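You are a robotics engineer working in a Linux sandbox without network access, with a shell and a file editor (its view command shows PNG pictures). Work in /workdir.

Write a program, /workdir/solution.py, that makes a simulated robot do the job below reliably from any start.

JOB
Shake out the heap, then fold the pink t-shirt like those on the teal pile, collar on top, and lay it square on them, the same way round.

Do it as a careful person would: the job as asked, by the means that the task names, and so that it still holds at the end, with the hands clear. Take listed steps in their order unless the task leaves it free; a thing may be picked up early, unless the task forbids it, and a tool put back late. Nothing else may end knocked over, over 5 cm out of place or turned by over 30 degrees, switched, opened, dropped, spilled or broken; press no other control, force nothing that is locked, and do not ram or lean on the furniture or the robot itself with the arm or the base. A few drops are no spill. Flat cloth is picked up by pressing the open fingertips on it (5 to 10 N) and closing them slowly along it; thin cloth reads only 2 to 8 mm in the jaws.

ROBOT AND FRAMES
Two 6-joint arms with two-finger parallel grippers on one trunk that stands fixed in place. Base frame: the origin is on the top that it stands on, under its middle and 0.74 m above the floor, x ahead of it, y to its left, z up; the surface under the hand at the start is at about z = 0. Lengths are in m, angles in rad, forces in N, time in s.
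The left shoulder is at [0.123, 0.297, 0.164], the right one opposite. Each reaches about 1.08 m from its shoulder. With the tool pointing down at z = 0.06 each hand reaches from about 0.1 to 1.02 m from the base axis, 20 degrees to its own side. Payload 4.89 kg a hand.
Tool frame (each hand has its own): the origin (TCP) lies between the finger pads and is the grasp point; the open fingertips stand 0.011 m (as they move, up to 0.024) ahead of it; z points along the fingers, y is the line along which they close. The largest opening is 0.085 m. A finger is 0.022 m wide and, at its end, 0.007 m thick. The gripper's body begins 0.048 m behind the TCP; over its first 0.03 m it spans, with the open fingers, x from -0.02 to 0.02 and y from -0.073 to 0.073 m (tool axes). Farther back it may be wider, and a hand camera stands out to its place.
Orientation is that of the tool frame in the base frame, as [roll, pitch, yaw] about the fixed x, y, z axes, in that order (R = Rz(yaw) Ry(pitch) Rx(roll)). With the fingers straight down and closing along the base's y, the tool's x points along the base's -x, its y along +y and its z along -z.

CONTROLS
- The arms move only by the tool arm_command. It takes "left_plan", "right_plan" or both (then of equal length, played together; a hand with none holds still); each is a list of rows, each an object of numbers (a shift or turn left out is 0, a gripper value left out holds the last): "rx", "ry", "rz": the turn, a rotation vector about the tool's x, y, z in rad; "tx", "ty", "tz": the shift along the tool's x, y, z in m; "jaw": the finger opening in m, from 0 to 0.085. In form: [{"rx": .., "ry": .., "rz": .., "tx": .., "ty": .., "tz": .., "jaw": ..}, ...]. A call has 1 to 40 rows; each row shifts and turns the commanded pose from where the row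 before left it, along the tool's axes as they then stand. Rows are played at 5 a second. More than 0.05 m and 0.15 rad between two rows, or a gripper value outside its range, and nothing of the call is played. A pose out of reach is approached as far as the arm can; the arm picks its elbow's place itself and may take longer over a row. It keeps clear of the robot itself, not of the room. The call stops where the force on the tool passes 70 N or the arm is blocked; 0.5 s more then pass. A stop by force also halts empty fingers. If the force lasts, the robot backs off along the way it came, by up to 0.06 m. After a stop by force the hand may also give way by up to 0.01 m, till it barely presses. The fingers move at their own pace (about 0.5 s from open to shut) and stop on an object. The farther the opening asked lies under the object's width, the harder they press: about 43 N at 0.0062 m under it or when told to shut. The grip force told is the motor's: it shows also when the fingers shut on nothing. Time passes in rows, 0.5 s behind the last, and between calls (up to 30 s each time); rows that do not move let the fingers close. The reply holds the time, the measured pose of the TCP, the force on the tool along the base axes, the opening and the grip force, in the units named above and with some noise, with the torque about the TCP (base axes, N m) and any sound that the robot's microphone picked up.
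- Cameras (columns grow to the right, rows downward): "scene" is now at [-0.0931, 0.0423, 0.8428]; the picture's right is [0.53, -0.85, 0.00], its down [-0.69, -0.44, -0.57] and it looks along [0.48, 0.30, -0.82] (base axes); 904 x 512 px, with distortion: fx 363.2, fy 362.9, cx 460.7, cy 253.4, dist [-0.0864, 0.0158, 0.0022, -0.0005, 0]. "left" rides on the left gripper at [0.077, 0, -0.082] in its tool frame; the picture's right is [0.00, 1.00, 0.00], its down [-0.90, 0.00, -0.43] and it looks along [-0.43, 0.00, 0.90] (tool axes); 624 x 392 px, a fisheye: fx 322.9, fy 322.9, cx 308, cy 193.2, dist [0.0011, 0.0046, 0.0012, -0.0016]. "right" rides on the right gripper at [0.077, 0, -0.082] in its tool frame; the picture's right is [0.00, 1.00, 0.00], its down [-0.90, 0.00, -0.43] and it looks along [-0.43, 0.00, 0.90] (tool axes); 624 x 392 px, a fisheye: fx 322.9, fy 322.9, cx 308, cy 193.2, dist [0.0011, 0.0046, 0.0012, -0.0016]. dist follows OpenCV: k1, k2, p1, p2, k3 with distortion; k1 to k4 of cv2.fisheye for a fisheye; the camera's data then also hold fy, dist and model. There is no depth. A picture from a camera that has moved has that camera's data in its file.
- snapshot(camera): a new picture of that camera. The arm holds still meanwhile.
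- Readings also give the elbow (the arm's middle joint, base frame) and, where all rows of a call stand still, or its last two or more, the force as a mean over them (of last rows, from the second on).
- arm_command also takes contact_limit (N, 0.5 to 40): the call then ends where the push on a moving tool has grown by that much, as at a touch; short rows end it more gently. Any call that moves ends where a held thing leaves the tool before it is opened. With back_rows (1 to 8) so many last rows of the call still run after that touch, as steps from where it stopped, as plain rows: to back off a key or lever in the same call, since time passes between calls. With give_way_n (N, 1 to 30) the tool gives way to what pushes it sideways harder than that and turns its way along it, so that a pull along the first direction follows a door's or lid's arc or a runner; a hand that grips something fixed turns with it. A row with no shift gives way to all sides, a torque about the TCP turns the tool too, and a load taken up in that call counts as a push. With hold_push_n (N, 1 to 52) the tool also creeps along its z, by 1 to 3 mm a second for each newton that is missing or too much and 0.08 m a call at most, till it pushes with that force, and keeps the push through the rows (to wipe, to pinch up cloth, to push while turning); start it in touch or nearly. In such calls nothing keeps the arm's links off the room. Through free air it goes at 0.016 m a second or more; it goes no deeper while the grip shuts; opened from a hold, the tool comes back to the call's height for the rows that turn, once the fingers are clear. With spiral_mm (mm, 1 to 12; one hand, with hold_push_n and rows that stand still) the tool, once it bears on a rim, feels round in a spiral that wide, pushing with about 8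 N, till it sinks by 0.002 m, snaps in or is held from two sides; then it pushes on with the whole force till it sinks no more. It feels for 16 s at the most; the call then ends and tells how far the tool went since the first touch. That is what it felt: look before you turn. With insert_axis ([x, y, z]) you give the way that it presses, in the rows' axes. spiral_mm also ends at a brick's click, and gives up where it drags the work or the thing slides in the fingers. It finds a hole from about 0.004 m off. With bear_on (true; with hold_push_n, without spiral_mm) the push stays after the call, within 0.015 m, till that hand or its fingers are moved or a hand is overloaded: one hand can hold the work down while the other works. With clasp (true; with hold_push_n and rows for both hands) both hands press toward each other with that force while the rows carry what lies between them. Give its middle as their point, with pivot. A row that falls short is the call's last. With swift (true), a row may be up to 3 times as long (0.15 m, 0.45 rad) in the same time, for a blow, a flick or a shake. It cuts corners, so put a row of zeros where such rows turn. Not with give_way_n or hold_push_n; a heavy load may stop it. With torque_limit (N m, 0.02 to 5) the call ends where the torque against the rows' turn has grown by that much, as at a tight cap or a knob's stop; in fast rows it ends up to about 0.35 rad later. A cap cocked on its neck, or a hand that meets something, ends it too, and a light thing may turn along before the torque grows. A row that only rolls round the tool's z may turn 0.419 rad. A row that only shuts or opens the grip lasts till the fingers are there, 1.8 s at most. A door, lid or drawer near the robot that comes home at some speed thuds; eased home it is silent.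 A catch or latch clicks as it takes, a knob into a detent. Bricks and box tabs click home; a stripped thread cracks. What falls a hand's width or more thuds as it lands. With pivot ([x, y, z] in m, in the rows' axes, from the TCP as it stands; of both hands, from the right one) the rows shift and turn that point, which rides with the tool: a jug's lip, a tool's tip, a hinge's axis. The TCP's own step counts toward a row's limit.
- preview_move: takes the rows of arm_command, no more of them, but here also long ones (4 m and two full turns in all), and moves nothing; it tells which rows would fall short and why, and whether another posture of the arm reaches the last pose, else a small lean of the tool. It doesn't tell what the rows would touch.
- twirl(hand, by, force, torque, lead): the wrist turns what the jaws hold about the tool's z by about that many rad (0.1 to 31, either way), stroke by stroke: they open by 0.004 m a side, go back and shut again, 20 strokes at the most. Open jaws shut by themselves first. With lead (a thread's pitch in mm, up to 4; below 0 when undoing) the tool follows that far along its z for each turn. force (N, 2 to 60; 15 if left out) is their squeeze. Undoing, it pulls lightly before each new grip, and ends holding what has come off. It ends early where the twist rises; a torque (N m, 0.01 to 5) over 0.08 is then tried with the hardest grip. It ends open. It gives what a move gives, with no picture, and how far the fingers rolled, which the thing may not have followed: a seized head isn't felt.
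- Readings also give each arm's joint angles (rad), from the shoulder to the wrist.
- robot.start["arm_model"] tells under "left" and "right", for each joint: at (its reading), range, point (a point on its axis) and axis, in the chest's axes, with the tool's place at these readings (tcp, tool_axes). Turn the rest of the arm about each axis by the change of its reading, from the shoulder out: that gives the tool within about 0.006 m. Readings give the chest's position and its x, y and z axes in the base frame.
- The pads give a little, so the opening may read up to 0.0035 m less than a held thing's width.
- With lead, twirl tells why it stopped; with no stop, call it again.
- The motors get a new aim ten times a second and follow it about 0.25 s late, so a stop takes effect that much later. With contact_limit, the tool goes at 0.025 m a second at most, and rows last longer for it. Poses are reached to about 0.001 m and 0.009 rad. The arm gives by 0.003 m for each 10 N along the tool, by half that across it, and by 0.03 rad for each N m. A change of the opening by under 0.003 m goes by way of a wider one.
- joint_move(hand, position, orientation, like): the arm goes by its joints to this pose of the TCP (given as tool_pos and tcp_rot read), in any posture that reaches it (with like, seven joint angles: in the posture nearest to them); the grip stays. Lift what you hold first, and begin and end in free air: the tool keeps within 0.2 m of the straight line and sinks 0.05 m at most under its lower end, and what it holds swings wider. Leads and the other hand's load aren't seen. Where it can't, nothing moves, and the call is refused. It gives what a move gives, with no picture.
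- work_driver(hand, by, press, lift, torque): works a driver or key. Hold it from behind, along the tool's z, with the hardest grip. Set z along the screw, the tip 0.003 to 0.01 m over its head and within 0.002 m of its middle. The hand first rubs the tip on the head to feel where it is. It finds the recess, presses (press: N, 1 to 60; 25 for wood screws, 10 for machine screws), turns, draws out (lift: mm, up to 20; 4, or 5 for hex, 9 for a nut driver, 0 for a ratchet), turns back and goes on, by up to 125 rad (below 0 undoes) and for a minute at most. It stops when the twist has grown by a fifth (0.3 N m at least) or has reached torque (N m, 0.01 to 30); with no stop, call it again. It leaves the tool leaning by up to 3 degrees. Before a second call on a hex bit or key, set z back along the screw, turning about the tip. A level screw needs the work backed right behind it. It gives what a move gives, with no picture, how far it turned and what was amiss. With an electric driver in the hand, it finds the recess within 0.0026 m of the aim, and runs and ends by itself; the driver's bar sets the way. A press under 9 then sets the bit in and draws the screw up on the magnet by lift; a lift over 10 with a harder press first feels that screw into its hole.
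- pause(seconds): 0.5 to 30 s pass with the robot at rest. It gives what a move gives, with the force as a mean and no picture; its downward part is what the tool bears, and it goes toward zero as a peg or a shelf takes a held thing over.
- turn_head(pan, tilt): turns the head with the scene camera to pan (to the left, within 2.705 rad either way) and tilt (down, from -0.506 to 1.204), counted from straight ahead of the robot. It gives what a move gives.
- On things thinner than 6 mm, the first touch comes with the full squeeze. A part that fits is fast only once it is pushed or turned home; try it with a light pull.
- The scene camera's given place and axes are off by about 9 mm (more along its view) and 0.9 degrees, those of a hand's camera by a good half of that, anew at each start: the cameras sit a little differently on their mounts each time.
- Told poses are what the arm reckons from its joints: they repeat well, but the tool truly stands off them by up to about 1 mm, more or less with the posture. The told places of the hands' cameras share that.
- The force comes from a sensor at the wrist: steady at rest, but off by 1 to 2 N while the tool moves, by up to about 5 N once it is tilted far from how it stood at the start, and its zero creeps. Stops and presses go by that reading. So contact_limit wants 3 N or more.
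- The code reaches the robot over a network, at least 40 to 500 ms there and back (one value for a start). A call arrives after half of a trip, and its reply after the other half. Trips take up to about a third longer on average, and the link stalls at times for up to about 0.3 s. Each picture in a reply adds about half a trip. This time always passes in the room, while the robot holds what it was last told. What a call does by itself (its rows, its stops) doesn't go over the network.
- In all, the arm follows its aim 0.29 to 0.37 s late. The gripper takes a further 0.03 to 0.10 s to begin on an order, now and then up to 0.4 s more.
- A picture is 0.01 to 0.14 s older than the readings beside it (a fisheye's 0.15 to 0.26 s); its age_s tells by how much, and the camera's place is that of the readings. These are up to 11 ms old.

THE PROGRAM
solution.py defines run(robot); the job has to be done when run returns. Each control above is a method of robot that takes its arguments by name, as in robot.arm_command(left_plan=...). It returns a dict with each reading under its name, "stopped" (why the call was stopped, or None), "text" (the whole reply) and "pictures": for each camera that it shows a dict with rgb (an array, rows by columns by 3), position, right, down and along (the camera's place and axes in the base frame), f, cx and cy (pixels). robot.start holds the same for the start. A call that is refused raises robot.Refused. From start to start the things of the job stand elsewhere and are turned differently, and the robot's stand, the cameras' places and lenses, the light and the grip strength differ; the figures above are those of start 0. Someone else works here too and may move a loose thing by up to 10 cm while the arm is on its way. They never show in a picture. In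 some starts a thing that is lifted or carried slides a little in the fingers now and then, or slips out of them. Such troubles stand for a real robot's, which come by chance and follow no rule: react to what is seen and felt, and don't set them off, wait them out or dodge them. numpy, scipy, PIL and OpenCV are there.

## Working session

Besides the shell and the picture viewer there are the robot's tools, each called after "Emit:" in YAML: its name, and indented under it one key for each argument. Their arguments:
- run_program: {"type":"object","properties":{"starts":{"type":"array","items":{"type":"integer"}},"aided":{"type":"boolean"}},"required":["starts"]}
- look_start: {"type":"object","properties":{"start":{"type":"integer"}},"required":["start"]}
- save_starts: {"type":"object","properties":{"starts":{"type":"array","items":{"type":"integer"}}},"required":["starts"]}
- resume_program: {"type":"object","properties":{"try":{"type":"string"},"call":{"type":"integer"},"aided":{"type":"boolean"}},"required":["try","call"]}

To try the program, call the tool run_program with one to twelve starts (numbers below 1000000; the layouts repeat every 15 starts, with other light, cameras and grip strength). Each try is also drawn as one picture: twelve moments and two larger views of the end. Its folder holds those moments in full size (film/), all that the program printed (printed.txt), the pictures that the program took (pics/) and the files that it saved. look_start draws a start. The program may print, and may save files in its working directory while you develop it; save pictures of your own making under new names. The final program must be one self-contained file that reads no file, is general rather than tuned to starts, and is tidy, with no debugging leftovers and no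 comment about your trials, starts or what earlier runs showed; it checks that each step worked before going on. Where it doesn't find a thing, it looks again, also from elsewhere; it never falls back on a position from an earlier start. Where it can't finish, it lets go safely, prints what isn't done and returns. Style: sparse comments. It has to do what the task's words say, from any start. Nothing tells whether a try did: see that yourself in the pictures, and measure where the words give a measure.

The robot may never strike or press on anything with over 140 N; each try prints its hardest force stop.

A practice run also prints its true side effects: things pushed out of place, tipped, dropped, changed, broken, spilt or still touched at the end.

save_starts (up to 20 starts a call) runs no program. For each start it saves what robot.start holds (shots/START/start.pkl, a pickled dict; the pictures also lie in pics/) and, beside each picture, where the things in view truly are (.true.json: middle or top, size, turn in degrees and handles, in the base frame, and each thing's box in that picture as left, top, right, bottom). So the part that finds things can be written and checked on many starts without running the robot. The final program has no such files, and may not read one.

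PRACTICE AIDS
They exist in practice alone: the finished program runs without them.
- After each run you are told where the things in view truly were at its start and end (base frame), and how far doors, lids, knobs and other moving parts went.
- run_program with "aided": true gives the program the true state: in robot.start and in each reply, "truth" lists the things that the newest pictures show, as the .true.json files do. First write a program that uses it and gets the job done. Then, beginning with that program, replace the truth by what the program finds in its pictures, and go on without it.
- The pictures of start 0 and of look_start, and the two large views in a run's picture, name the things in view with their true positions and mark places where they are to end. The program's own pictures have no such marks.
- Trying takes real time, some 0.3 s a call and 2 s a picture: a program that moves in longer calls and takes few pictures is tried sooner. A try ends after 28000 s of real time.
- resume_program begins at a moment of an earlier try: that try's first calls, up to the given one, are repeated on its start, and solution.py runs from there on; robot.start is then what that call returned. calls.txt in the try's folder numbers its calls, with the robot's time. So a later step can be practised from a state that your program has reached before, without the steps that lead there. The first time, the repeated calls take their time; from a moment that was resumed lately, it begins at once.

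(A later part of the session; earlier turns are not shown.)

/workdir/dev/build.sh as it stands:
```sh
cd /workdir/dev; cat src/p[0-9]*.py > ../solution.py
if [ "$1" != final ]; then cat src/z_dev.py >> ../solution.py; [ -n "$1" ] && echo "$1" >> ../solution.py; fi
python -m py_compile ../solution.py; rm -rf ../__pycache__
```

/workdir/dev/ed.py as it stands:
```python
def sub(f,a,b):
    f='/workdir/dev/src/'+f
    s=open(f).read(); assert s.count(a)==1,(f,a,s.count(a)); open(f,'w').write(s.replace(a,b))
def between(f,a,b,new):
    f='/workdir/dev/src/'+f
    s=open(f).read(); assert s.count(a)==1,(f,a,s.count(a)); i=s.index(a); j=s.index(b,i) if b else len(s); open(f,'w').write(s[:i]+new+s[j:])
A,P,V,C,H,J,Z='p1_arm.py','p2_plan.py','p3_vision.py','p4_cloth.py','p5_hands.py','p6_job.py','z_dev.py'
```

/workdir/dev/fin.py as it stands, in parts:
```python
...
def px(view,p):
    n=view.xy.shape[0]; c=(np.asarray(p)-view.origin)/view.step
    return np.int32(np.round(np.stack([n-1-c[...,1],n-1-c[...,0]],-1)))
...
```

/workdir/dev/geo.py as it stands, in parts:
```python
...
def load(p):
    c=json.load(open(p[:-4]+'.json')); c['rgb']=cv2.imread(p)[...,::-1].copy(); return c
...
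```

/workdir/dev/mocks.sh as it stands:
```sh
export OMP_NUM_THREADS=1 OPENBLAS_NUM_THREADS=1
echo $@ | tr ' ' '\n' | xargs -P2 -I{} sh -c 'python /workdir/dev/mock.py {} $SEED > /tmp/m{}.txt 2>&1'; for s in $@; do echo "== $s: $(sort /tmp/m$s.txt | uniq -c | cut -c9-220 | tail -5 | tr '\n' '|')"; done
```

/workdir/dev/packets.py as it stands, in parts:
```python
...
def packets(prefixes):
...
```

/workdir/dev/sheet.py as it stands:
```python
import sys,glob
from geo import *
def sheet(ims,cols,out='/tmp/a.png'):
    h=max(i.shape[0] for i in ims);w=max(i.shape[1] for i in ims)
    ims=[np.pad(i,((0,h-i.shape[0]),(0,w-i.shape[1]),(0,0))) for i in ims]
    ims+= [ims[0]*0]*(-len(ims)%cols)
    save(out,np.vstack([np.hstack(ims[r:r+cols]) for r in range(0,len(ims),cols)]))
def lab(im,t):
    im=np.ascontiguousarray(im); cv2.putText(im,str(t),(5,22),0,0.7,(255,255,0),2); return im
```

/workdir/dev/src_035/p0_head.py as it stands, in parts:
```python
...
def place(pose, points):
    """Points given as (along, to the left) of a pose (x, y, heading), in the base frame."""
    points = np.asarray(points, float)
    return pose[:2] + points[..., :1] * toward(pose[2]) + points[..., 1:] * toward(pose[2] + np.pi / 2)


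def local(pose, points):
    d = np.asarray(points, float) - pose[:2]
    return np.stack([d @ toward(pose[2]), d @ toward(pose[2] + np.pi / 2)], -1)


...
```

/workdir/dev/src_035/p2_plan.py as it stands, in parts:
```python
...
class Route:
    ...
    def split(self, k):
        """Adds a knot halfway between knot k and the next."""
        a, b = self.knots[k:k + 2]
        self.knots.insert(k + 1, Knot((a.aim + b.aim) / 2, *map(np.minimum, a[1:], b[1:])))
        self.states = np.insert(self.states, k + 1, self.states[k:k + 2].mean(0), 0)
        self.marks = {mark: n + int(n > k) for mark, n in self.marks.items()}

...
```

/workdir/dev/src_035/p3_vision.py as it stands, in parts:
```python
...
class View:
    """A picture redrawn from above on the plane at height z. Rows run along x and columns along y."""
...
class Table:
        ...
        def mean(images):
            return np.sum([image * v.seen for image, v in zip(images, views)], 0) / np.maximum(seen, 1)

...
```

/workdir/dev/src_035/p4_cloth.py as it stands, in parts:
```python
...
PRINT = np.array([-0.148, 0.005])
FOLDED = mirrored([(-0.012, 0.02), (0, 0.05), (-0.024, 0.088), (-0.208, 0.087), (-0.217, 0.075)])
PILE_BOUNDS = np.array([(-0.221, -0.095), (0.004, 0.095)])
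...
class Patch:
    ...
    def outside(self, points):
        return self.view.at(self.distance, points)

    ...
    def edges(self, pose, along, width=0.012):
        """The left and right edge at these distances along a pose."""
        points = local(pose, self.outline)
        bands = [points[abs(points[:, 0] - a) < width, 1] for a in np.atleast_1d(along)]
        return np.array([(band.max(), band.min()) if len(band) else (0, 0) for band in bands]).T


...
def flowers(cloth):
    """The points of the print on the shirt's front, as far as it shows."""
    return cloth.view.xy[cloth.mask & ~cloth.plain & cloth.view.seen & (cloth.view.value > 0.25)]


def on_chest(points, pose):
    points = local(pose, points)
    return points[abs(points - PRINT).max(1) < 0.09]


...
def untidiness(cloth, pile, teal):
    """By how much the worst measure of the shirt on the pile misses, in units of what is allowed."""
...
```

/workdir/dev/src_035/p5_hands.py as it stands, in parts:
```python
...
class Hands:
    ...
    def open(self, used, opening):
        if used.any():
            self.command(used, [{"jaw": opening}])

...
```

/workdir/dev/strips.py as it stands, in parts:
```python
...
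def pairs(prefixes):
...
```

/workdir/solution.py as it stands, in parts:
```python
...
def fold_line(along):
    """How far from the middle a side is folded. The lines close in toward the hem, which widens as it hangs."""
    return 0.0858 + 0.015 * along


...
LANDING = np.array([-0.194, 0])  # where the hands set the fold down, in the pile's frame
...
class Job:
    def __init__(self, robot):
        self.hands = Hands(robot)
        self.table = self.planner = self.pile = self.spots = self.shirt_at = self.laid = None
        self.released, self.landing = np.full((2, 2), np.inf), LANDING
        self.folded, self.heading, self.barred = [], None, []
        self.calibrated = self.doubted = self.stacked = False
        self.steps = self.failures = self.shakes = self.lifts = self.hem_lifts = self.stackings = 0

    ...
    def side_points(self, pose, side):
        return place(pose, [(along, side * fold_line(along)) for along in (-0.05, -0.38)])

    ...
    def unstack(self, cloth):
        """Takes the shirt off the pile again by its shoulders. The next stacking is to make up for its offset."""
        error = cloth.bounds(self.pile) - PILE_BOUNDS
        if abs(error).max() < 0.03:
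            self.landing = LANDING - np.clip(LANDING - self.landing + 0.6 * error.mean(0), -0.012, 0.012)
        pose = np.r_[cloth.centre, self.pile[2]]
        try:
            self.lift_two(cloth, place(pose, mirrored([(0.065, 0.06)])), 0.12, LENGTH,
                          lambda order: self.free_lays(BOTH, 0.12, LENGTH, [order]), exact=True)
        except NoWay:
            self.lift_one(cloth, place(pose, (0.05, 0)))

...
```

View /tmp/a.png

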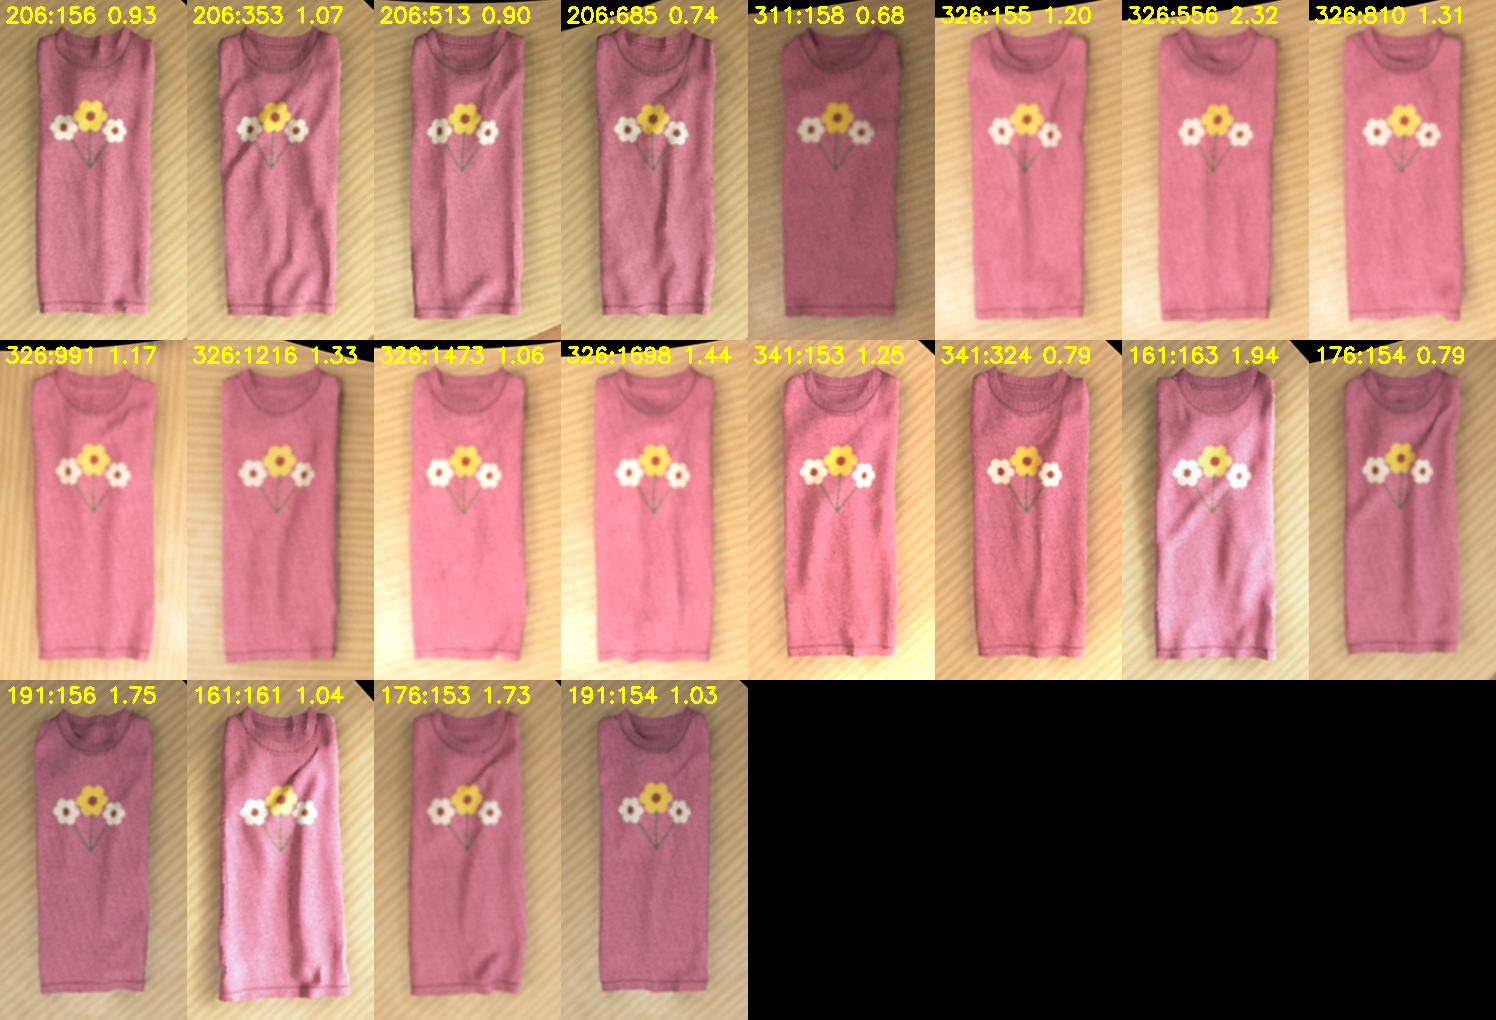

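```bash
cd /workdir/dev; cat > terms.py <<'EOF'
from strips import *
def terms(cloth,pile):
    bounds = cloth.bounds(pile)
    sides = np.abs(cloth.edges(pile, np.linspace(bounds[0, 0] + 0.02, bounds[1, 0] - 0.04, 12), 0.008))
    corners = [(along, across) for along in (bounds[0, 0], bounds[1, 0] - 0.02) for across in bounds[:, 1]]
    return np.array([abs(bounds - PILE_BOUNDS).max()/0.022, abs(np.diff(bounds - PILE_BOUNDS, axis=0)).max()/0.02,
      (sides.max(1) - np.median(sides, 1)).max()/0.015, (PILE_BOUNDS[1, 1] - sides.min())/0.025, cloth.outside(place(pile, corners)).max()/0.035,
      abs(on_chest(flowers(cloth), pile)[:, 1].mean() - PRINT[1] - local(pile, cloth.centre)[1])/0.015]),sides,bounds
rows=[]
for name,n,P,c,s,pose,hov in pairs(sys.argv[1:]):
    e0=s.edges(pose,[-0.05,-0.1,-0.22,-0.38]); t,sides,b=terms(c,P)
    rows.append((name,n,e0,t,sides,b))
pickle.dump(rows,open('/tmp/terms.pkl','wb'))
EOF
python terms.py 027 028 029 031 032 034 035 036; cat > /tmp/r.py <<'EOF'
import pickle,numpy as np
rows=pickle.load(open('/tmp/terms.pkl','rb'))
print(len(rows))
for run in sorted({r[0][:3] for r in rows}):
    R=[r for r in rows if r[0][:3]==run]
    W=np.array([r[2][0]-r[2][1] for r in R])*1000; PW=np.array([r[5][1,1]-r[5][0,1] for r in R])*1000; T=np.array([r[3] for r in R])
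    print(run,len(R),W.mean(0).round(),PW.mean().round(),PW.std().round(),T.mean(0).round(2))
W=np.array([r[2][0]-r[2][1] for r in rows])*1000; PW=np.array([r[5][1,1]-r[5][0,1] for r in rows])*1000; T=np.array([r[3] for r in rows])
print('edge size jut narrow round lop'); 
for th in (0.8,1.0): print(th,(T>th).mean(0).round(2),(T.max(1)>th).mean().round(2))
print('worst',np.bincount(T.argmax(1)[T.max(1)>0.9],minlength=6))
ok=PW<235
X=np.c_[np.ones(len(W)),W[:,0]-174,W[:,3]-168][ok]
for nm,y in [('PW',PW)]+[(k,T[:,i]) for i,k in enumerate('edge size jut narrow round lop'.split())]+[('U',T.max(1))]:
    b=np.linalg.lstsq(X,y[ok],rcond=None)[0]; s=(y[ok]-X@b).std(); print(nm,b.round(3),'+-',(s*np.sqrt(np.diag(np.linalg.inv(X.T@X)))).round(3),'sd',s.round(2))
m=(W[:,0]+W[:,3])/2
for lo,hi in [(0,164),(164,168),(168,171),(171,174),(174,178),(178,999)]:
    k=(m>=lo)&(m<hi); print(lo,hi,k.sum(),PW[k].mean().round(),T[k].mean(0).round(2),'U<.8',(T[k].max(1)<0.8).mean().round(2),'U<1',(T[k].max(1)<1).mean().round(2))
for l in range(15):
    k=np.array([r[1]%15==l for r in rows]); 
    if k.any(): print('layout',l,k.sum(),PW[k].mean().round(),(T[k].max(1)<1).mean().round(2))
EOF
python /tmp/r.py
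```

```text
107
027 6 [174. 178. 175. 158.] 201.0 15.0 [0.59 0.75 0.45 0.44 0.68 0.37]
029 17 [172. 170. 167. 166.] 200.0 8.0 [0.53 0.57 0.65 0.76 0.72 0.26]
031 21 [175. 173. 170. 167.] 203.0 6.0 [0.69 0.64 0.62 0.7  0.8  0.25]
032 8 [175. 173. 169. 165.] 205.0 8.0 [0.92 0.73 0.71 0.95 0.8  0.17]
034 10 [172. 171. 167. 167.] 204.0 14.0 [0.69 0.76 0.7  0.69 0.79 0.19]
035 22 [177. 176. 172. 171.] 204.0 9.0 [0.61 0.74 0.62 0.61 0.77 0.2 ]
036 23 [173. 172. 170. 167.] 205.0 12.0 [0.7  0.79 0.72 0.76 0.8  0.2 ]
edge size jut narrow round lop
0.8 [0.29 0.35 0.22 0.31 0.4  0.04] 0.69
1.0 [0.16 0.21 0.09 0.08 0.09 0.02] 0.36
worst [ 9 21  5  9  9  1]
PW [ 2.02572e+02  7.44000e-01 -4.50000e-02] +- [0.861 0.154 0.159] sd 8.7
edge [0.653 0.016 0.   ] +- [0.027 0.005 0.005] sd 0.27
size [ 0.685  0.026 -0.001] +- [0.038 0.007 0.007] sd 0.39
jut [ 0.646 -0.     0.001] +- [0.022 0.004 0.004] sd 0.22
narrow [ 0.716 -0.012  0.006] +- [0.023 0.004 0.004] sd 0.23
round [ 0.768  0.004 -0.001] +- [0.017 0.003 0.003] sd 0.17
lop [ 0.211  0.014 -0.012] +- [0.022 0.004 0.004] sd 0.22
U [0.978 0.011 0.002] +- [0.028 0.005 0.005] sd 0.28
0 164 9 196.0 [0.58 0.45 0.62 0.75 0.78 0.22] U<.8 0.33 U<1 0.89
164 168 21 200.0 [0.56 0.6  0.65 0.74 0.76 0.25] U<.8 0.29 U<1 0.81
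168 171 22 204.0 [0.63 0.75 0.69 0.71 0.79 0.18] U<.8 0.32 U<1 0.64
171 174 31 203.0 [0.67 0.66 0.63 0.7  0.75 0.26] U<.8 0.42 U<1 0.68
174 178 20 207.0 [0.78 0.84 0.64 0.71 0.78 0.18] U<.8 0.2 U<1 0.35
178 999 4 215.0 [0.91 1.27 0.74 0.45 0.94 0.39] U<.8 0.0 U<1 0.25
layout 0 7 201.0 0.86
layout 1 18 204.0 0.61
layout 2 7 203.0 0.86
layout 3 5 195.0 0.8
layout 4 4 203.0 0.75
layout 5 9 199.0 0.44
layout 6 1 193.0 0.0
layout 7 8 206.0 0.62
layout 8 3 200.0 1.0
layout 10 5 197.0 0.8
layout 11 20 212.0 0.35
layout 12 10 197.0 0.8
layout 13 6 203.0 0.5
layout 14 4 198.0 1.0
```

```bash
cd /workdir/dev; cat > /tmp/e.py <<'EOF'
from ed import *
sub(C,"return 0.0858 + 0.015 * along","return 0.0838 + 0.013 * along")
sub(J,"self.released, self.landing = np.full((2, 2), np.inf), LANDING","self.released, self.landing, self.tuck = np.full((2, 2), np.inf), LANDING, 0.0")
sub(J,"[(along, side * fold_line(along)) for along in (-0.05, -0.38)]","[(along, side * (fold_line(along) - self.tuck)) for along in (-0.05, -0.38)]")
sub(J,'''"""Takes the shirt off the pile again by its shoulders. The next stacking is to make up for its offset."""
        error = cloth.bounds(self.pile) - PILE_BOUNDS
        if abs(error).max() < 0.03:
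            self.landing = LANDING - np.clip(LANDING - self.landing + 0.6 * error.mean(0), -0.012, 0.012)
''','''"""Takes the shirt off the pile again by its shoulders. The next round makes up for its width and offset."""
        error = cloth.bounds(self.pile) - PILE_BOUNDS
        if self.stacked:
            self.tuck = np.clip(self.tuck + 0.2 * (error[1, 1] - error[0, 1] - 0.005), 0, 0.006)
        if self.stacked and abs(error).max() < 0.03:
            self.landing = LANDING - np.clip(LANDING - self.landing + 0.6 * error.mean(0), -0.012, 0.012)
''')
EOF
python - < /tmp/e.py; diff -r src src_035; sh build.sh final; awk 'length>120' ../solution.py; FACE=0 STEPS=12 sh mocks.sh 0 1 5 7 11 12 13 14; sh build.sh final; md5sum ../solution.py
```

```text
diff -r src/p4_cloth.py src_035/p4_cloth.py
102c102
<     return 0.0838 + 0.013 * along
---
>     return 0.0858 + 0.015 * along
diff -r src/p6_job.py src_035/p6_job.py
41c41
<         self.released, self.landing, self.tuck = np.full((2, 2), np.inf), LANDING, 0.0
---
>         self.released, self.landing = np.full((2, 2), np.inf), LANDING
198c198
<         return place(pose, [(along, side * (fold_line(along) - self.tuck)) for along in (-0.05, -0.38)])
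---
>         return place(pose, [(along, side * fold_line(along)) for along in (-0.05, -0.38)])
646c646
<         """Takes the shirt off the pile again by its shoulders. The next round makes up for its width and offset."""
---
>         """Takes the shirt off the pile again by its shoulders. The next stacking is to make up for its offset."""
648,650c648
<         if self.stacked:
<             self.tuck = np.clip(self.tuck + 0.2 * (error[1, 1] - error[0, 1] - 0.005), 0, 0.006)
<         if self.stacked and abs(error).max() < 0.03:
---
>         if abs(error).max() < 0.03:
== 0: 0 cpu 31 lifts 0|The shirt lies folded on the pile.|
== 1: 1 cpu 32 lifts 0|The shirt lies folded on the pile.|
== 5: 5 cpu 37 lifts 0|The shirt lies folded on the pile.|
== 7: 7 cpu 29 lifts 0|The shirt lies folded on the pile.|
== 11: 11 cpu 35 lifts 0|The shirt lies folded on the pile.|
== 12: 12 cpu 31 lifts 0|The shirt lies folded on the pile.|
== 13: 13 cpu 28 lifts 0|The shirt lies folded on the pile.|
== 14: 14 cpu 34 lifts 0|The shirt lies folded on the pile.|
92634a15ed9591108d3847b9c01d9900  ../solution.py
```

Emit:
run_program:
  starts: [345,346,350,352,353,354,356,357,358,361,371,386]

```text
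start 345: the program ran to its end; ended at 585 s after 300 calls; force stops 0; side effects: none; picture: runs/037_start345/film.png
truly, at the start (base frame, m): pink t-shirt middle [0.362, 0.414, 0.032], its own corners (two of the hem, then the upper outer ends) [[0.281, 0.382, 0.002], [0.353, 0.416, 0.002], [0.429, 0.326, 0.001], [0.291, 0.475, 0.001]], the middle of its top edge [0.455, 0.404, 0.002], 20% lying open; stick pin leaflet middle [0.573, 0.815, 0.353], turned -90.0 degrees
truly, at the end (base frame, m): pink t-shirt middle [0.128, -0.172, 0.056], its own corners (two of the hem, then the upper outer ends) [[0.229, -0.155, 0.047], [0.192, -0.223, 0.053], [0.168, -0.163, 0.063], [0.171, -0.216, 0.049]], the middle of its top edge [0.234, -0.197, 0.043], 27% lying open; folded teal t-shirt middle [0.129, -0.175, 0.031], turned -100.0 degrees; folded teal t-shirt middle [0.139, -0.178, 0.01], turned -102.0 degrees
Trying again: a move ended early: stopped in row 12 (left hand): the held thing left the tool; the commanded pose is now the measured one
Trying again: a move ended early: stopped in row 4 (left hand): the held thing left the tool; the commanded pose is now the measured one
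The shirt lies folded on the pile.

start 346: the program ran to its end; ended at 228 s after 128 calls; force stops 0; side effects: none; picture: runs/037_start346/film.png
truly, at the start (base frame, m): pink t-shirt middle [0.323, 0.31, 0.032], its own corners (two of the hem, then the upper outer ends) [[0.238, 0.319, 0.002], [0.317, 0.316, 0.001], [0.342, 0.201, 0.001], [0.29, 0.397, 0.001]], the middle of its top edge [0.402, 0.258, 0.002], 21% lying open; stick pin leaflet middle [0.574, 0.815, 0.353], turned -90.0 degrees; charm display leaflet middle [0.574, 0.815, 0.053], turned -90.0 degrees
truly, at the end (base frame, m): pink t-shirt middle [0.096, -0.2, 0.055], its own corners (two of the hem, then the upper outer ends) [[0.192, -0.211, 0.052], [0.162, -0.289, 0.051], [0.145, -0.187, 0.055], [0.127, -0.249, 0.047]], the middle of its top edge [0.196, -0.245, 0.043], 28% lying open; folded teal t-shirt middle [0.104, -0.208, 0.031], turned -110.0 degrees; folded teal t-shirt middle [0.113, -0.205, 0.01], turned -112.0 degrees
The shirt lies folded on the pile.

start 350: the program ran to its end; ended at 883 s after 436 calls; force stops 0; side effects: none; picture: runs/037_start350/film.png
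truly, at the start (base frame, m): pink t-shirt middle [0.279, 0.415, 0.032], its own corners (two of the hem, then the upper outer ends) [[0.193, 0.41, 0.002], [0.271, 0.42, 0.001], [0.316, 0.311, 0.001], [0.23, 0.495, 0.001]], the middle of its top edge [0.365, 0.378, 0.002], 21% lying open; stick pin leaflet middle [0.474, 0.815, 0.353], turned -90.0 degrees
truly, at the end (base frame, m): pink t-shirt middle [-0.032, -0.186, 0.058], its own corners (two of the hem, then the upper outer ends) [[0.06, -0.156, 0.047], [0.035, -0.237, 0.057], [0.015, -0.151, 0.056], [0.005, -0.207, 0.048]], the middle of its top edge [0.08, -0.179, 0.043], 26% lying open; folded teal t-shirt middle [-0.028, -0.183, 0.031], turned -88.0 degrees; folded teal t-shirt middle [-0.018, -0.179, 0.01], turned -91.0 degrees
The shirt lies folded on the pile.

start 352: the program ran to its end; ended at 220 s after 128 calls; force stops 0; side effects: none; picture: runs/037_start352/film.png
truly, at the start (base frame, m): pink t-shirt middle [0.505, -0.511, 0.032], its own corners (two of the hem, then the upper outer ends) [[0.572, -0.456, 0.002], [0.514, -0.51, 0.002], [0.415, -0.447, 0.001], [0.59, -0.548, 0.001]], the middle of its top edge [0.413, -0.529, 0.002], 21% lying open; folded teal t-shirt middle [0.337, -0.007, 0.031], turned 131.0 degrees; folded teal t-shirt middle [0.329, -0.013, 0.01], turned 128.0 degrees
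truly, at the end (base frame, m): pink t-shirt middle [0.343, -0.007, 0.058], its own corners (two of the hem, then the upper outer ends) [[0.295, -0.091, 0.049], [0.265, -0.032, 0.054], [0.327, -0.061, 0.075], [0.292, -0.009, 0.061]], the middle of its top edge [0.255, -0.067, 0.043], 27% lying open; folded teal t-shirt middle [0.337, -0.007, 0.031], turned 131.0 degrees; folded teal t-shirt middle [0.329, -0.013, 0.01], turned 128.0 degrees
The shirt lies folded on the pile.

start 353: the program ran to its end; ended at 253 s after 132 calls; force stops 0; side effects: none; picture: runs/037_start353/film.png
truly, at the start (base frame, m): pink t-shirt middle [0.309, 0.282, 0.032], its own corners (two of the hem, then the upper outer ends) [[0.223, 0.278, 0.002], [0.302, 0.287, 0.001], [0.344, 0.178, 0.001], [0.262, 0.363, 0.001]], the middle of its top edge [0.394, 0.243, 0.002], 21% lying open; stick pin leaflet middle [0.524, 0.765, 0.353], turned -90.0 degrees; charm display leaflet middle [0.524, 0.765, 0.053], turned -90.0 degrees
truly, at the end (base frame, m): pink t-shirt middle [0.016, -0.188, 0.057], its own corners (two of the hem, then the upper outer ends) [[0.104, -0.146, 0.046], [0.095, -0.259, 0.052], [0.055, -0.186, 0.069], [0.054, -0.184, 0.046]], the middle of its top edge [0.125, -0.187, 0.043], 27% lying open; folded teal t-shirt middle [0.022, -0.189, 0.031], turned -89.0 degrees; folded teal t-shirt middle [0.032, -0.185, 0.01], turned -91.0 degrees
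The shirt lies folded on the pile.

start 354: the program ran to its end; ended at 1575 s after 784 calls; force stops 0; side effects: none; picture: runs/037_start354/film.png
truly, at the start (base frame, m): pink t-shirt middle [0.351, 0.427, 0.032], its own corners (two of the hem, then the upper outer ends) [[0.266, 0.442, 0.002], [0.345, 0.433, 0.002], [0.362, 0.317, 0.001], [0.323, 0.516, 0.001]], the middle of its top edge [0.426, 0.37, 0.002], 21% lying open; stick pin leaflet middle [0.524, 0.865, 0.353], turned -90.0 degrees
truly, at the end (base frame, m): pink t-shirt middle [0.092, -0.194, 0.057], its own corners (two of the hem, then the upper outer ends) [[0.162, -0.168, 0.06], [0.186, -0.22, 0.053], [0.123, -0.155, 0.055], [0.142, -0.235, 0.054]], the middle of its top edge [0.199, -0.177, 0.044], 25% lying open; folded teal t-shirt middle [0.096, -0.197, 0.031], turned -81.0 degrees; folded teal t-shirt middle [0.108, -0.185, 0.01], turned -83.0 degrees
The shirt lies folded on the pile.

start 356: the program ran to its end; ended at 493 s after 255 calls; force stops 0; side effects: none; picture: runs/037_start356/film.png
truly, at the start (base frame, m): pink t-shirt middle [0.587, -0.486, 0.032], its own corners (two of the hem, then the upper outer ends) [[0.661, -0.441, 0.002], [0.596, -0.486, 0.002], [0.506, -0.41, 0.001], [0.667, -0.534, 0.001]], the middle of its top edge [0.493, -0.492, 0.002], 21% lying open; folded teal t-shirt middle [0.263, 0.037, 0.031], turned 105.0 degrees; folded teal t-shirt middle [0.259, 0.029, 0.01], turned 102.0 degrees; stick pin leaflet middle [0.666, -0.982, 0.353], turned 135.0 degrees
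truly, at the end (base frame, m): pink t-shirt middle [0.269, 0.034, 0.057], its own corners (two of the hem, then the upper outer ends) [[0.184, -0.024, 0.045], [0.171, 0.041, 0.058], [0.228, -0.031, 0.069], [0.212, 0.046, 0.058]], the middle of its top edge [0.17, 0.005, 0.044], 26% lying open; folded teal t-shirt middle [0.264, 0.037, 0.031], turned 105.0 degrees; folded teal t-shirt middle [0.259, 0.029, 0.01], turned 102.0 degrees
The shirt lies folded on the pile.

start 357: the program ran to its end; ended at 806 s after 406 calls; force stops 0; side effects: none; picture: runs/037_start357/film.png
truly, at the start (base frame, m): pink t-shirt middle [0.459, -0.504, 0.032], its own corners (two of the hem, then the upper outer ends) [[0.526, -0.45, 0.002], [0.468, -0.504, 0.002], [0.369, -0.441, 0.001], [0.544, -0.541, 0.001]], the middle of its top edge [0.367, -0.523, 0.002], 20% lying open; folded teal t-shirt middle [0.274, 0.032, 0.031], turned 148.0 degrees; folded teal t-shirt middle [0.275, 0.016, 0.01], turned 145.0 degrees
truly, at the end (base frame, m): pink t-shirt middle [0.3, 0.027, 0.056], its own corners (two of the hem, then the upper outer ends) [[0.28, -0.057, 0.061], [0.218, -0.037, 0.047], [0.297, -0.024, 0.054], [0.262, -0.005, 0.048]], the middle of its top edge [0.246, -0.066, 0.048], 26% lying open; folded teal t-shirt middle [0.274, 0.033, 0.031], turned 148.0 degrees; folded teal t-shirt middle [0.275, 0.016, 0.01], turned 145.0 degrees
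The shirt lies folded on the pile.

start 358: the program ran to its end; ended at 547 s after 286 calls; force stops 0; side effects: none; picture: runs/037_start358/film.png
truly, at the start (base frame, m): pink t-shirt middle [0.291, 0.413, 0.032], its own corners (two of the hem, then the upper outer ends) [[0.205, 0.41, 0.002], [0.284, 0.418, 0.002], [0.326, 0.309, 0.001], [0.244, 0.494, 0.001]], the middle of its top edge [0.376, 0.374, 0.002], 21% lying open; stick pin leaflet middle [0.574, 0.815, 0.353], turned -90.0 degrees; charm display leaflet middle [0.574, 0.815, 0.053], turned -90.0 degrees
truly, at the end (base frame, m): pink t-shirt middle [0.089, -0.177, 0.057], its own corners (two of the hem, then the upper outer ends) [[0.182, -0.159, 0.05], [0.165, -0.24, 0.051], [0.151, -0.164, 0.067], [0.11, -0.221, 0.057]], the middle of its top edge [0.192, -0.201, 0.043], 27% lying open; folded teal t-shirt middle [0.094, -0.181, 0.031], turned -103.0 degrees; folded teal t-shirt middle [0.105, -0.181, 0.01], turned -106.0 degrees
The shirt lies folded on the pile.

start 361: the program ran to its end; ended at 1623 s after 732 calls; force stops 0; side effects: none; picture: runs/037_start361/film.png
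truly, at the start (base frame, m): pink t-shirt middle [0.323, 0.31, 0.032], its own corners (two of the hem, then the upper outer ends) [[0.238, 0.319, 0.002], [0.317, 0.316, 0.001], [0.342, 0.201, 0.001], [0.29, 0.397, 0.001]], the middle of its top edge [0.402, 0.258, 0.002], 21% lying open; stick pin leaflet middle [0.574, 0.815, 0.353], turned -90.0 degrees; charm display leaflet middle [0.574, 0.815, 0.053], turned -90.0 degrees
truly, at the end (base frame, m): pink t-shirt middle [0.107, -0.202, 0.057], its own corners (two of the hem, then the upper outer ends) [[0.229, -0.197, 0.051], [0.183, -0.293, 0.047], [0.118, -0.257, 0.058], [0.133, -0.225, 0.063]], the middle of its top edge [0.209, -0.227, 0.048], 26% lying open; folded teal t-shirt middle [0.104, -0.209, 0.031], turned -110.0 degrees; folded teal t-shirt middle [0.113, -0.205, 0.01], turned -112.0 degrees
The shirt lies folded on the pile.

start 371: the program ran to its end; ended at 2785 s after 1293 calls; force stops 0; side effects: none; picture: runs/037_start371/film.png
truly, at the start (base frame, m): pink t-shirt middle [0.587, -0.486, 0.032], its own corners (two of the hem, then the upper outer ends) [[0.661, -0.441, 0.002], [0.596, -0.486, 0.002], [0.506, -0.41, 0.001], [0.667, -0.534, 0.001]], the middle of its top edge [0.493, -0.492, 0.002], 21% lying open; folded teal t-shirt middle [0.263, 0.037, 0.031], turned 105.0 degrees; folded teal t-shirt middle [0.259, 0.029, 0.01], turned 102.0 degrees
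truly, at the end (base frame, m): pink t-shirt middle [0.271, 0.026, 0.057], its own corners (two of the hem, then the upper outer ends) [[0.191, -0.021, 0.049], [0.185, 0.062, 0.047], [0.237, -0.037, 0.066], [0.179, 0.026, 0.048]], the middle of its top edge [0.163, 0.008, 0.044], 26% lying open; folded teal t-shirt middle [0.264, 0.037, 0.031], turned 105.0 degrees; folded teal t-shirt middle [0.259, 0.029, 0.01], turned 102.0 degrees
Trying again: the cloth slipped out of the fingers
Trying again: the cloth slipped out of the fingers
Not done: the shirt lies on the pile, but not neatly

start 386: the program ran to its end; ended at 4806 s after 2160 calls; force stops 1, the hardest at 70 N; side effects: haul tee on the floor; picture: runs/037_start386/film.png
truly, at the start (base frame, m): pink t-shirt middle [0.587, -0.486, 0.032], its own corners (two of the hem, then the upper outer ends) [[0.661, -0.441, 0.002], [0.596, -0.486, 0.002], [0.506, -0.41, 0.001], [0.667, -0.534, 0.001]], the middle of its top edge [0.493, -0.492, 0.002], 21% lying open; folded teal t-shirt middle [0.263, 0.037, 0.031], turned 105.0 degrees; folded teal t-shirt middle [0.259, 0.029, 0.01], turned 102.0 degrees
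truly, at the end (base frame, m): 
Trying again: the cloth slipped out of the fingers
Trying again: a move ended early: stopped in row 7 (right hand): the held thing left the tool; the commanded pose is now the measured one
Trying again: the shirt seems to have been moved
Trying again: the fingers caught no cloth
Trying again: the shirt seems to have been moved
Trying again: the fingers caught no cloth
Trying again: the shirt seems to have been moved
Trying again: the fingers caught no cloth
Trying again: the fingers caught no cloth
Trying again: the fingers caught no cloth
Trying again: the fingers caught no cloth
Trying again: the cloth slipped out of the fingers
Trying again: the shirt wasn't found
Trying again: the shirt wasn't found
Trying again: the shirt wasn't found
Trying again: the shirt wasn't found
Trying again: the shirt wasn't found
Trying again: the shirt wasn't found
Trying again: the shirt wasn't found
Trying again: the shirt wasn't found
Trying again: the shirt wasn't found
Trying again: the shirt wasn't found
Trying again: the shirt wasn't found
Trying again: the shirt wasn't found
Trying again: the shirt wasn't found
Trying again: the shirt wasn't found
Trying again: the shirt wasn't found
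Trying again: the shirt wasn't found
Trying again: the shirt wasn't found
Trying again: the shirt wasn't found
Trying again: the shirt wasn't found
Trying again: the shirt wasn't found
Trying again: the shirt wasn't found
Trying again: the shirt wasn't found
Trying again: the shirt wasn't found
Trying again: the shirt wasn't found
Trying again: the shirt wasn't found
Trying again: the shirt wasn't found
Trying again: the shirt wasn't found
Trying again: the shirt wasn't found
Trying again: the shirt wasn't found
Not done: the shirt doesn't lie neatly folded on the pile
```

```bash
cd /workdir/dev; python fin.py 037 345 346 350 352 353 354 356 357 358 361 371; cp /tmp/a.png /tmp/b.png; cat > /tmp/n.py <<'EOF'
import sys; sys.path.insert(0,'/workdir/dev')
from packets import *
ims=[]
for name,P,c,cam in packets(['037']):
    u=untidiness(c,P,np.zeros((0,2)))
    print(name, 'U %.2f'%u, (c.bounds(P)*1000).round().tolist())
    v=View(cam,[],place(P,[-0.108,0]),0.16,0.32/220,z=0.055); im=np.ascontiguousarray(np.clip(v.rgb,0,255).astype(np.uint8)[::-1,::-1])
    cv2.polylines(im,[px(v,place(P,FOLDED))],True,(255,255,0),1,cv2.LINE_AA)
    ims.append(lab(im,name[4:]+' %.2f'%u))
sheet(ims,8)
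EOF
python /tmp/n.py; for d in /workdir/runs/03[567]_*; do echo $(basename $d) $(stat -c %y $d/calls.txt | cut -c12-19) $(wc -l < $d/calls.txt); done
```

```text
345 x [-110.  121.] y [-98.  97.] size [[231. 195.]]
346 x [-113.  113.] y [-101.   99.] size [[226. 199.]]
350 x [-110.  115.] y [-95.  84.] size [[225. 179.]]
352 x [-105.  116.] y [-100.   99.] size [[222. 199.]]
353 x [-111.  119.] y [-97. 106.] size [[230. 203.]]
354 x [-109.  119.] y [-89.  96.] size [[229. 185.]]
356 x [-115.  112.] y [-93.  99.] size [[227. 192.]]
357 x [-112.  117.] y [-89. 114.] size [[229. 203.]]
358 x [-115.  109.] y [-85. 111.] size [[224. 195.]]
361 x [-107.  123.] y [-88. 110.] size [[229. 197.]]
371 x [-114.  113.] y [-81. 112.] size [[227. 193.]]
037/345:155 U 1.03 [[-226.0, -102.0], [-2.0, 109.0]]
037/345:344 U 0.77 [[-216.0, -97.0], [12.0, 95.0]]
037/346:156 U 0.76 [[-220.0, -99.0], [3.0, 97.0]]
037/350:154 U 0.81 [[-222.0, -99.0], [1.0, 85.0]]
037/350:342 U 1.17 [[-230.0, -101.0], [-8.0, 88.0]]
037/350:485 U 0.75 [[-216.0, -94.0], [6.0, 83.0]]
037/352:155 U 0.73 [[-212.0, -98.0], [7.0, 98.0]]
037/353:160 U 0.60 [[-217.0, -96.0], [9.0, 104.0]]
037/354:171 U 0.98 [[-225.0, -105.0], [-4.0, 105.0]]
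037/354:341 U 0.89 [[-224.0, -100.0], [2.0, 104.0]]
037/354:673 U 1.04 [[-216.0, -98.0], [11.0, 102.0]]
037/354:846 U 0.83 [[-216.0, -88.0], [10.0, 95.0]]
037/356:156 U 1.68 [[-229.0, -112.0], [-7.0, 112.0]]
037/356:295 U 0.75 [[-222.0, -91.0], [2.0, 98.0]]
037/357:165 U 0.92 [[-215.0, -107.0], [15.0, 92.0]]
037/357:289 U 0.98 [[-210.0, -117.0], [20.0, 86.0]]
037/357:455 U 1.13 [[-219.0, -88.0], [7.0, 112.0]]
037/358:161 U 0.91 [[-221.0, -97.0], [-0.0, 106.0]]
037/358:330 U 1.03 [[-221.0, -84.0], [-1.0, 109.0]]
037/361:156 U 1.20 [[-218.0, -115.0], [5.0, 99.0]]
037/361:318 U 1.25 [[-224.0, -105.0], [-3.0, 110.0]]
037/361:478 U 1.32 [[-221.0, -83.0], [4.0, 100.0]]
037/361:636 U 0.94 [[-224.0, -100.0], [3.0, 107.0]]
037/361:793 U 1.01 [[-213.0, -86.0], [13.0, 108.0]]
037/371:159 U 0.80 [[-219.0, -103.0], [3.0, 103.0]]
037/371:438 U 0.86 [[-211.0, -88.0], [10.0, 85.0]]
037/371:666 U 1.04 [[-216.0, -110.0], [3.0, 96.0]]
037/371:829 U 0.97 [[-223.0, -105.0], [-2.0, 100.0]]
037/371:985 U 1.25 [[-210.0, -94.0], [7.0, 104.0]]
037/371:1145 U 1.15 [[-216.0, -86.0], [9.0, 108.0]]
037/371:1364 U 1.32 [[-221.0, -80.0], [3.0, 110.0]]
037/386:157 U 1.38 [[-228.0, -113.0], [-9.0, 105.0]]
037/386:668 U 1.13 [[-209.0, -96.0], [13.0, 103.0]]
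037/386:827 U 1.44 [[-209.0, -78.0], [11.0, 108.0]]
037/386:841 U 1.05 [[-218.0, -102.0], [-6.0, 90.0]]
035_start300 00:00:00 473
035_start301 00:00:00 674
035_start303 00:00:00 132
035_start304 00:00:00 352
035_start305 00:00:00 435
035_start307 00:00:00 363
035_start308 00:00:00 286
035_start309 00:00:00 133
035_start311 00:00:00 131
035_start312 00:00:00 171
035_start313 00:00:00 282
035_start314 00:00:00 166
036_start316 00:00:00 342
036_start317 00:00:00 407
036_start321 00:00:00 133
036_start322 00:00:00 399
036_start325 00:00:00 128
036_start326 00:00:00 1620
036_start328 00:00:00 132
036_start329 00:00:00 155
036_start332 00:00:00 431
036_start336 00:00:00 131
036_start340 00:00:00 130
036_start341 00:00:00 283
037_start345 00:00:00 300
037_start346 00:00:00 128
037_start350 00:00:00 436
037_start352 00:00:00 128
037_start353 00:00:00 132
037_start354 00:00:00 784
037_start356 00:00:00 255
037_start357 00:00:00 406
037_start358 00:00:00 286
037_start361 00:00:00 732
037_start371 00:00:00 1293
037_start386 00:00:00 2160
```

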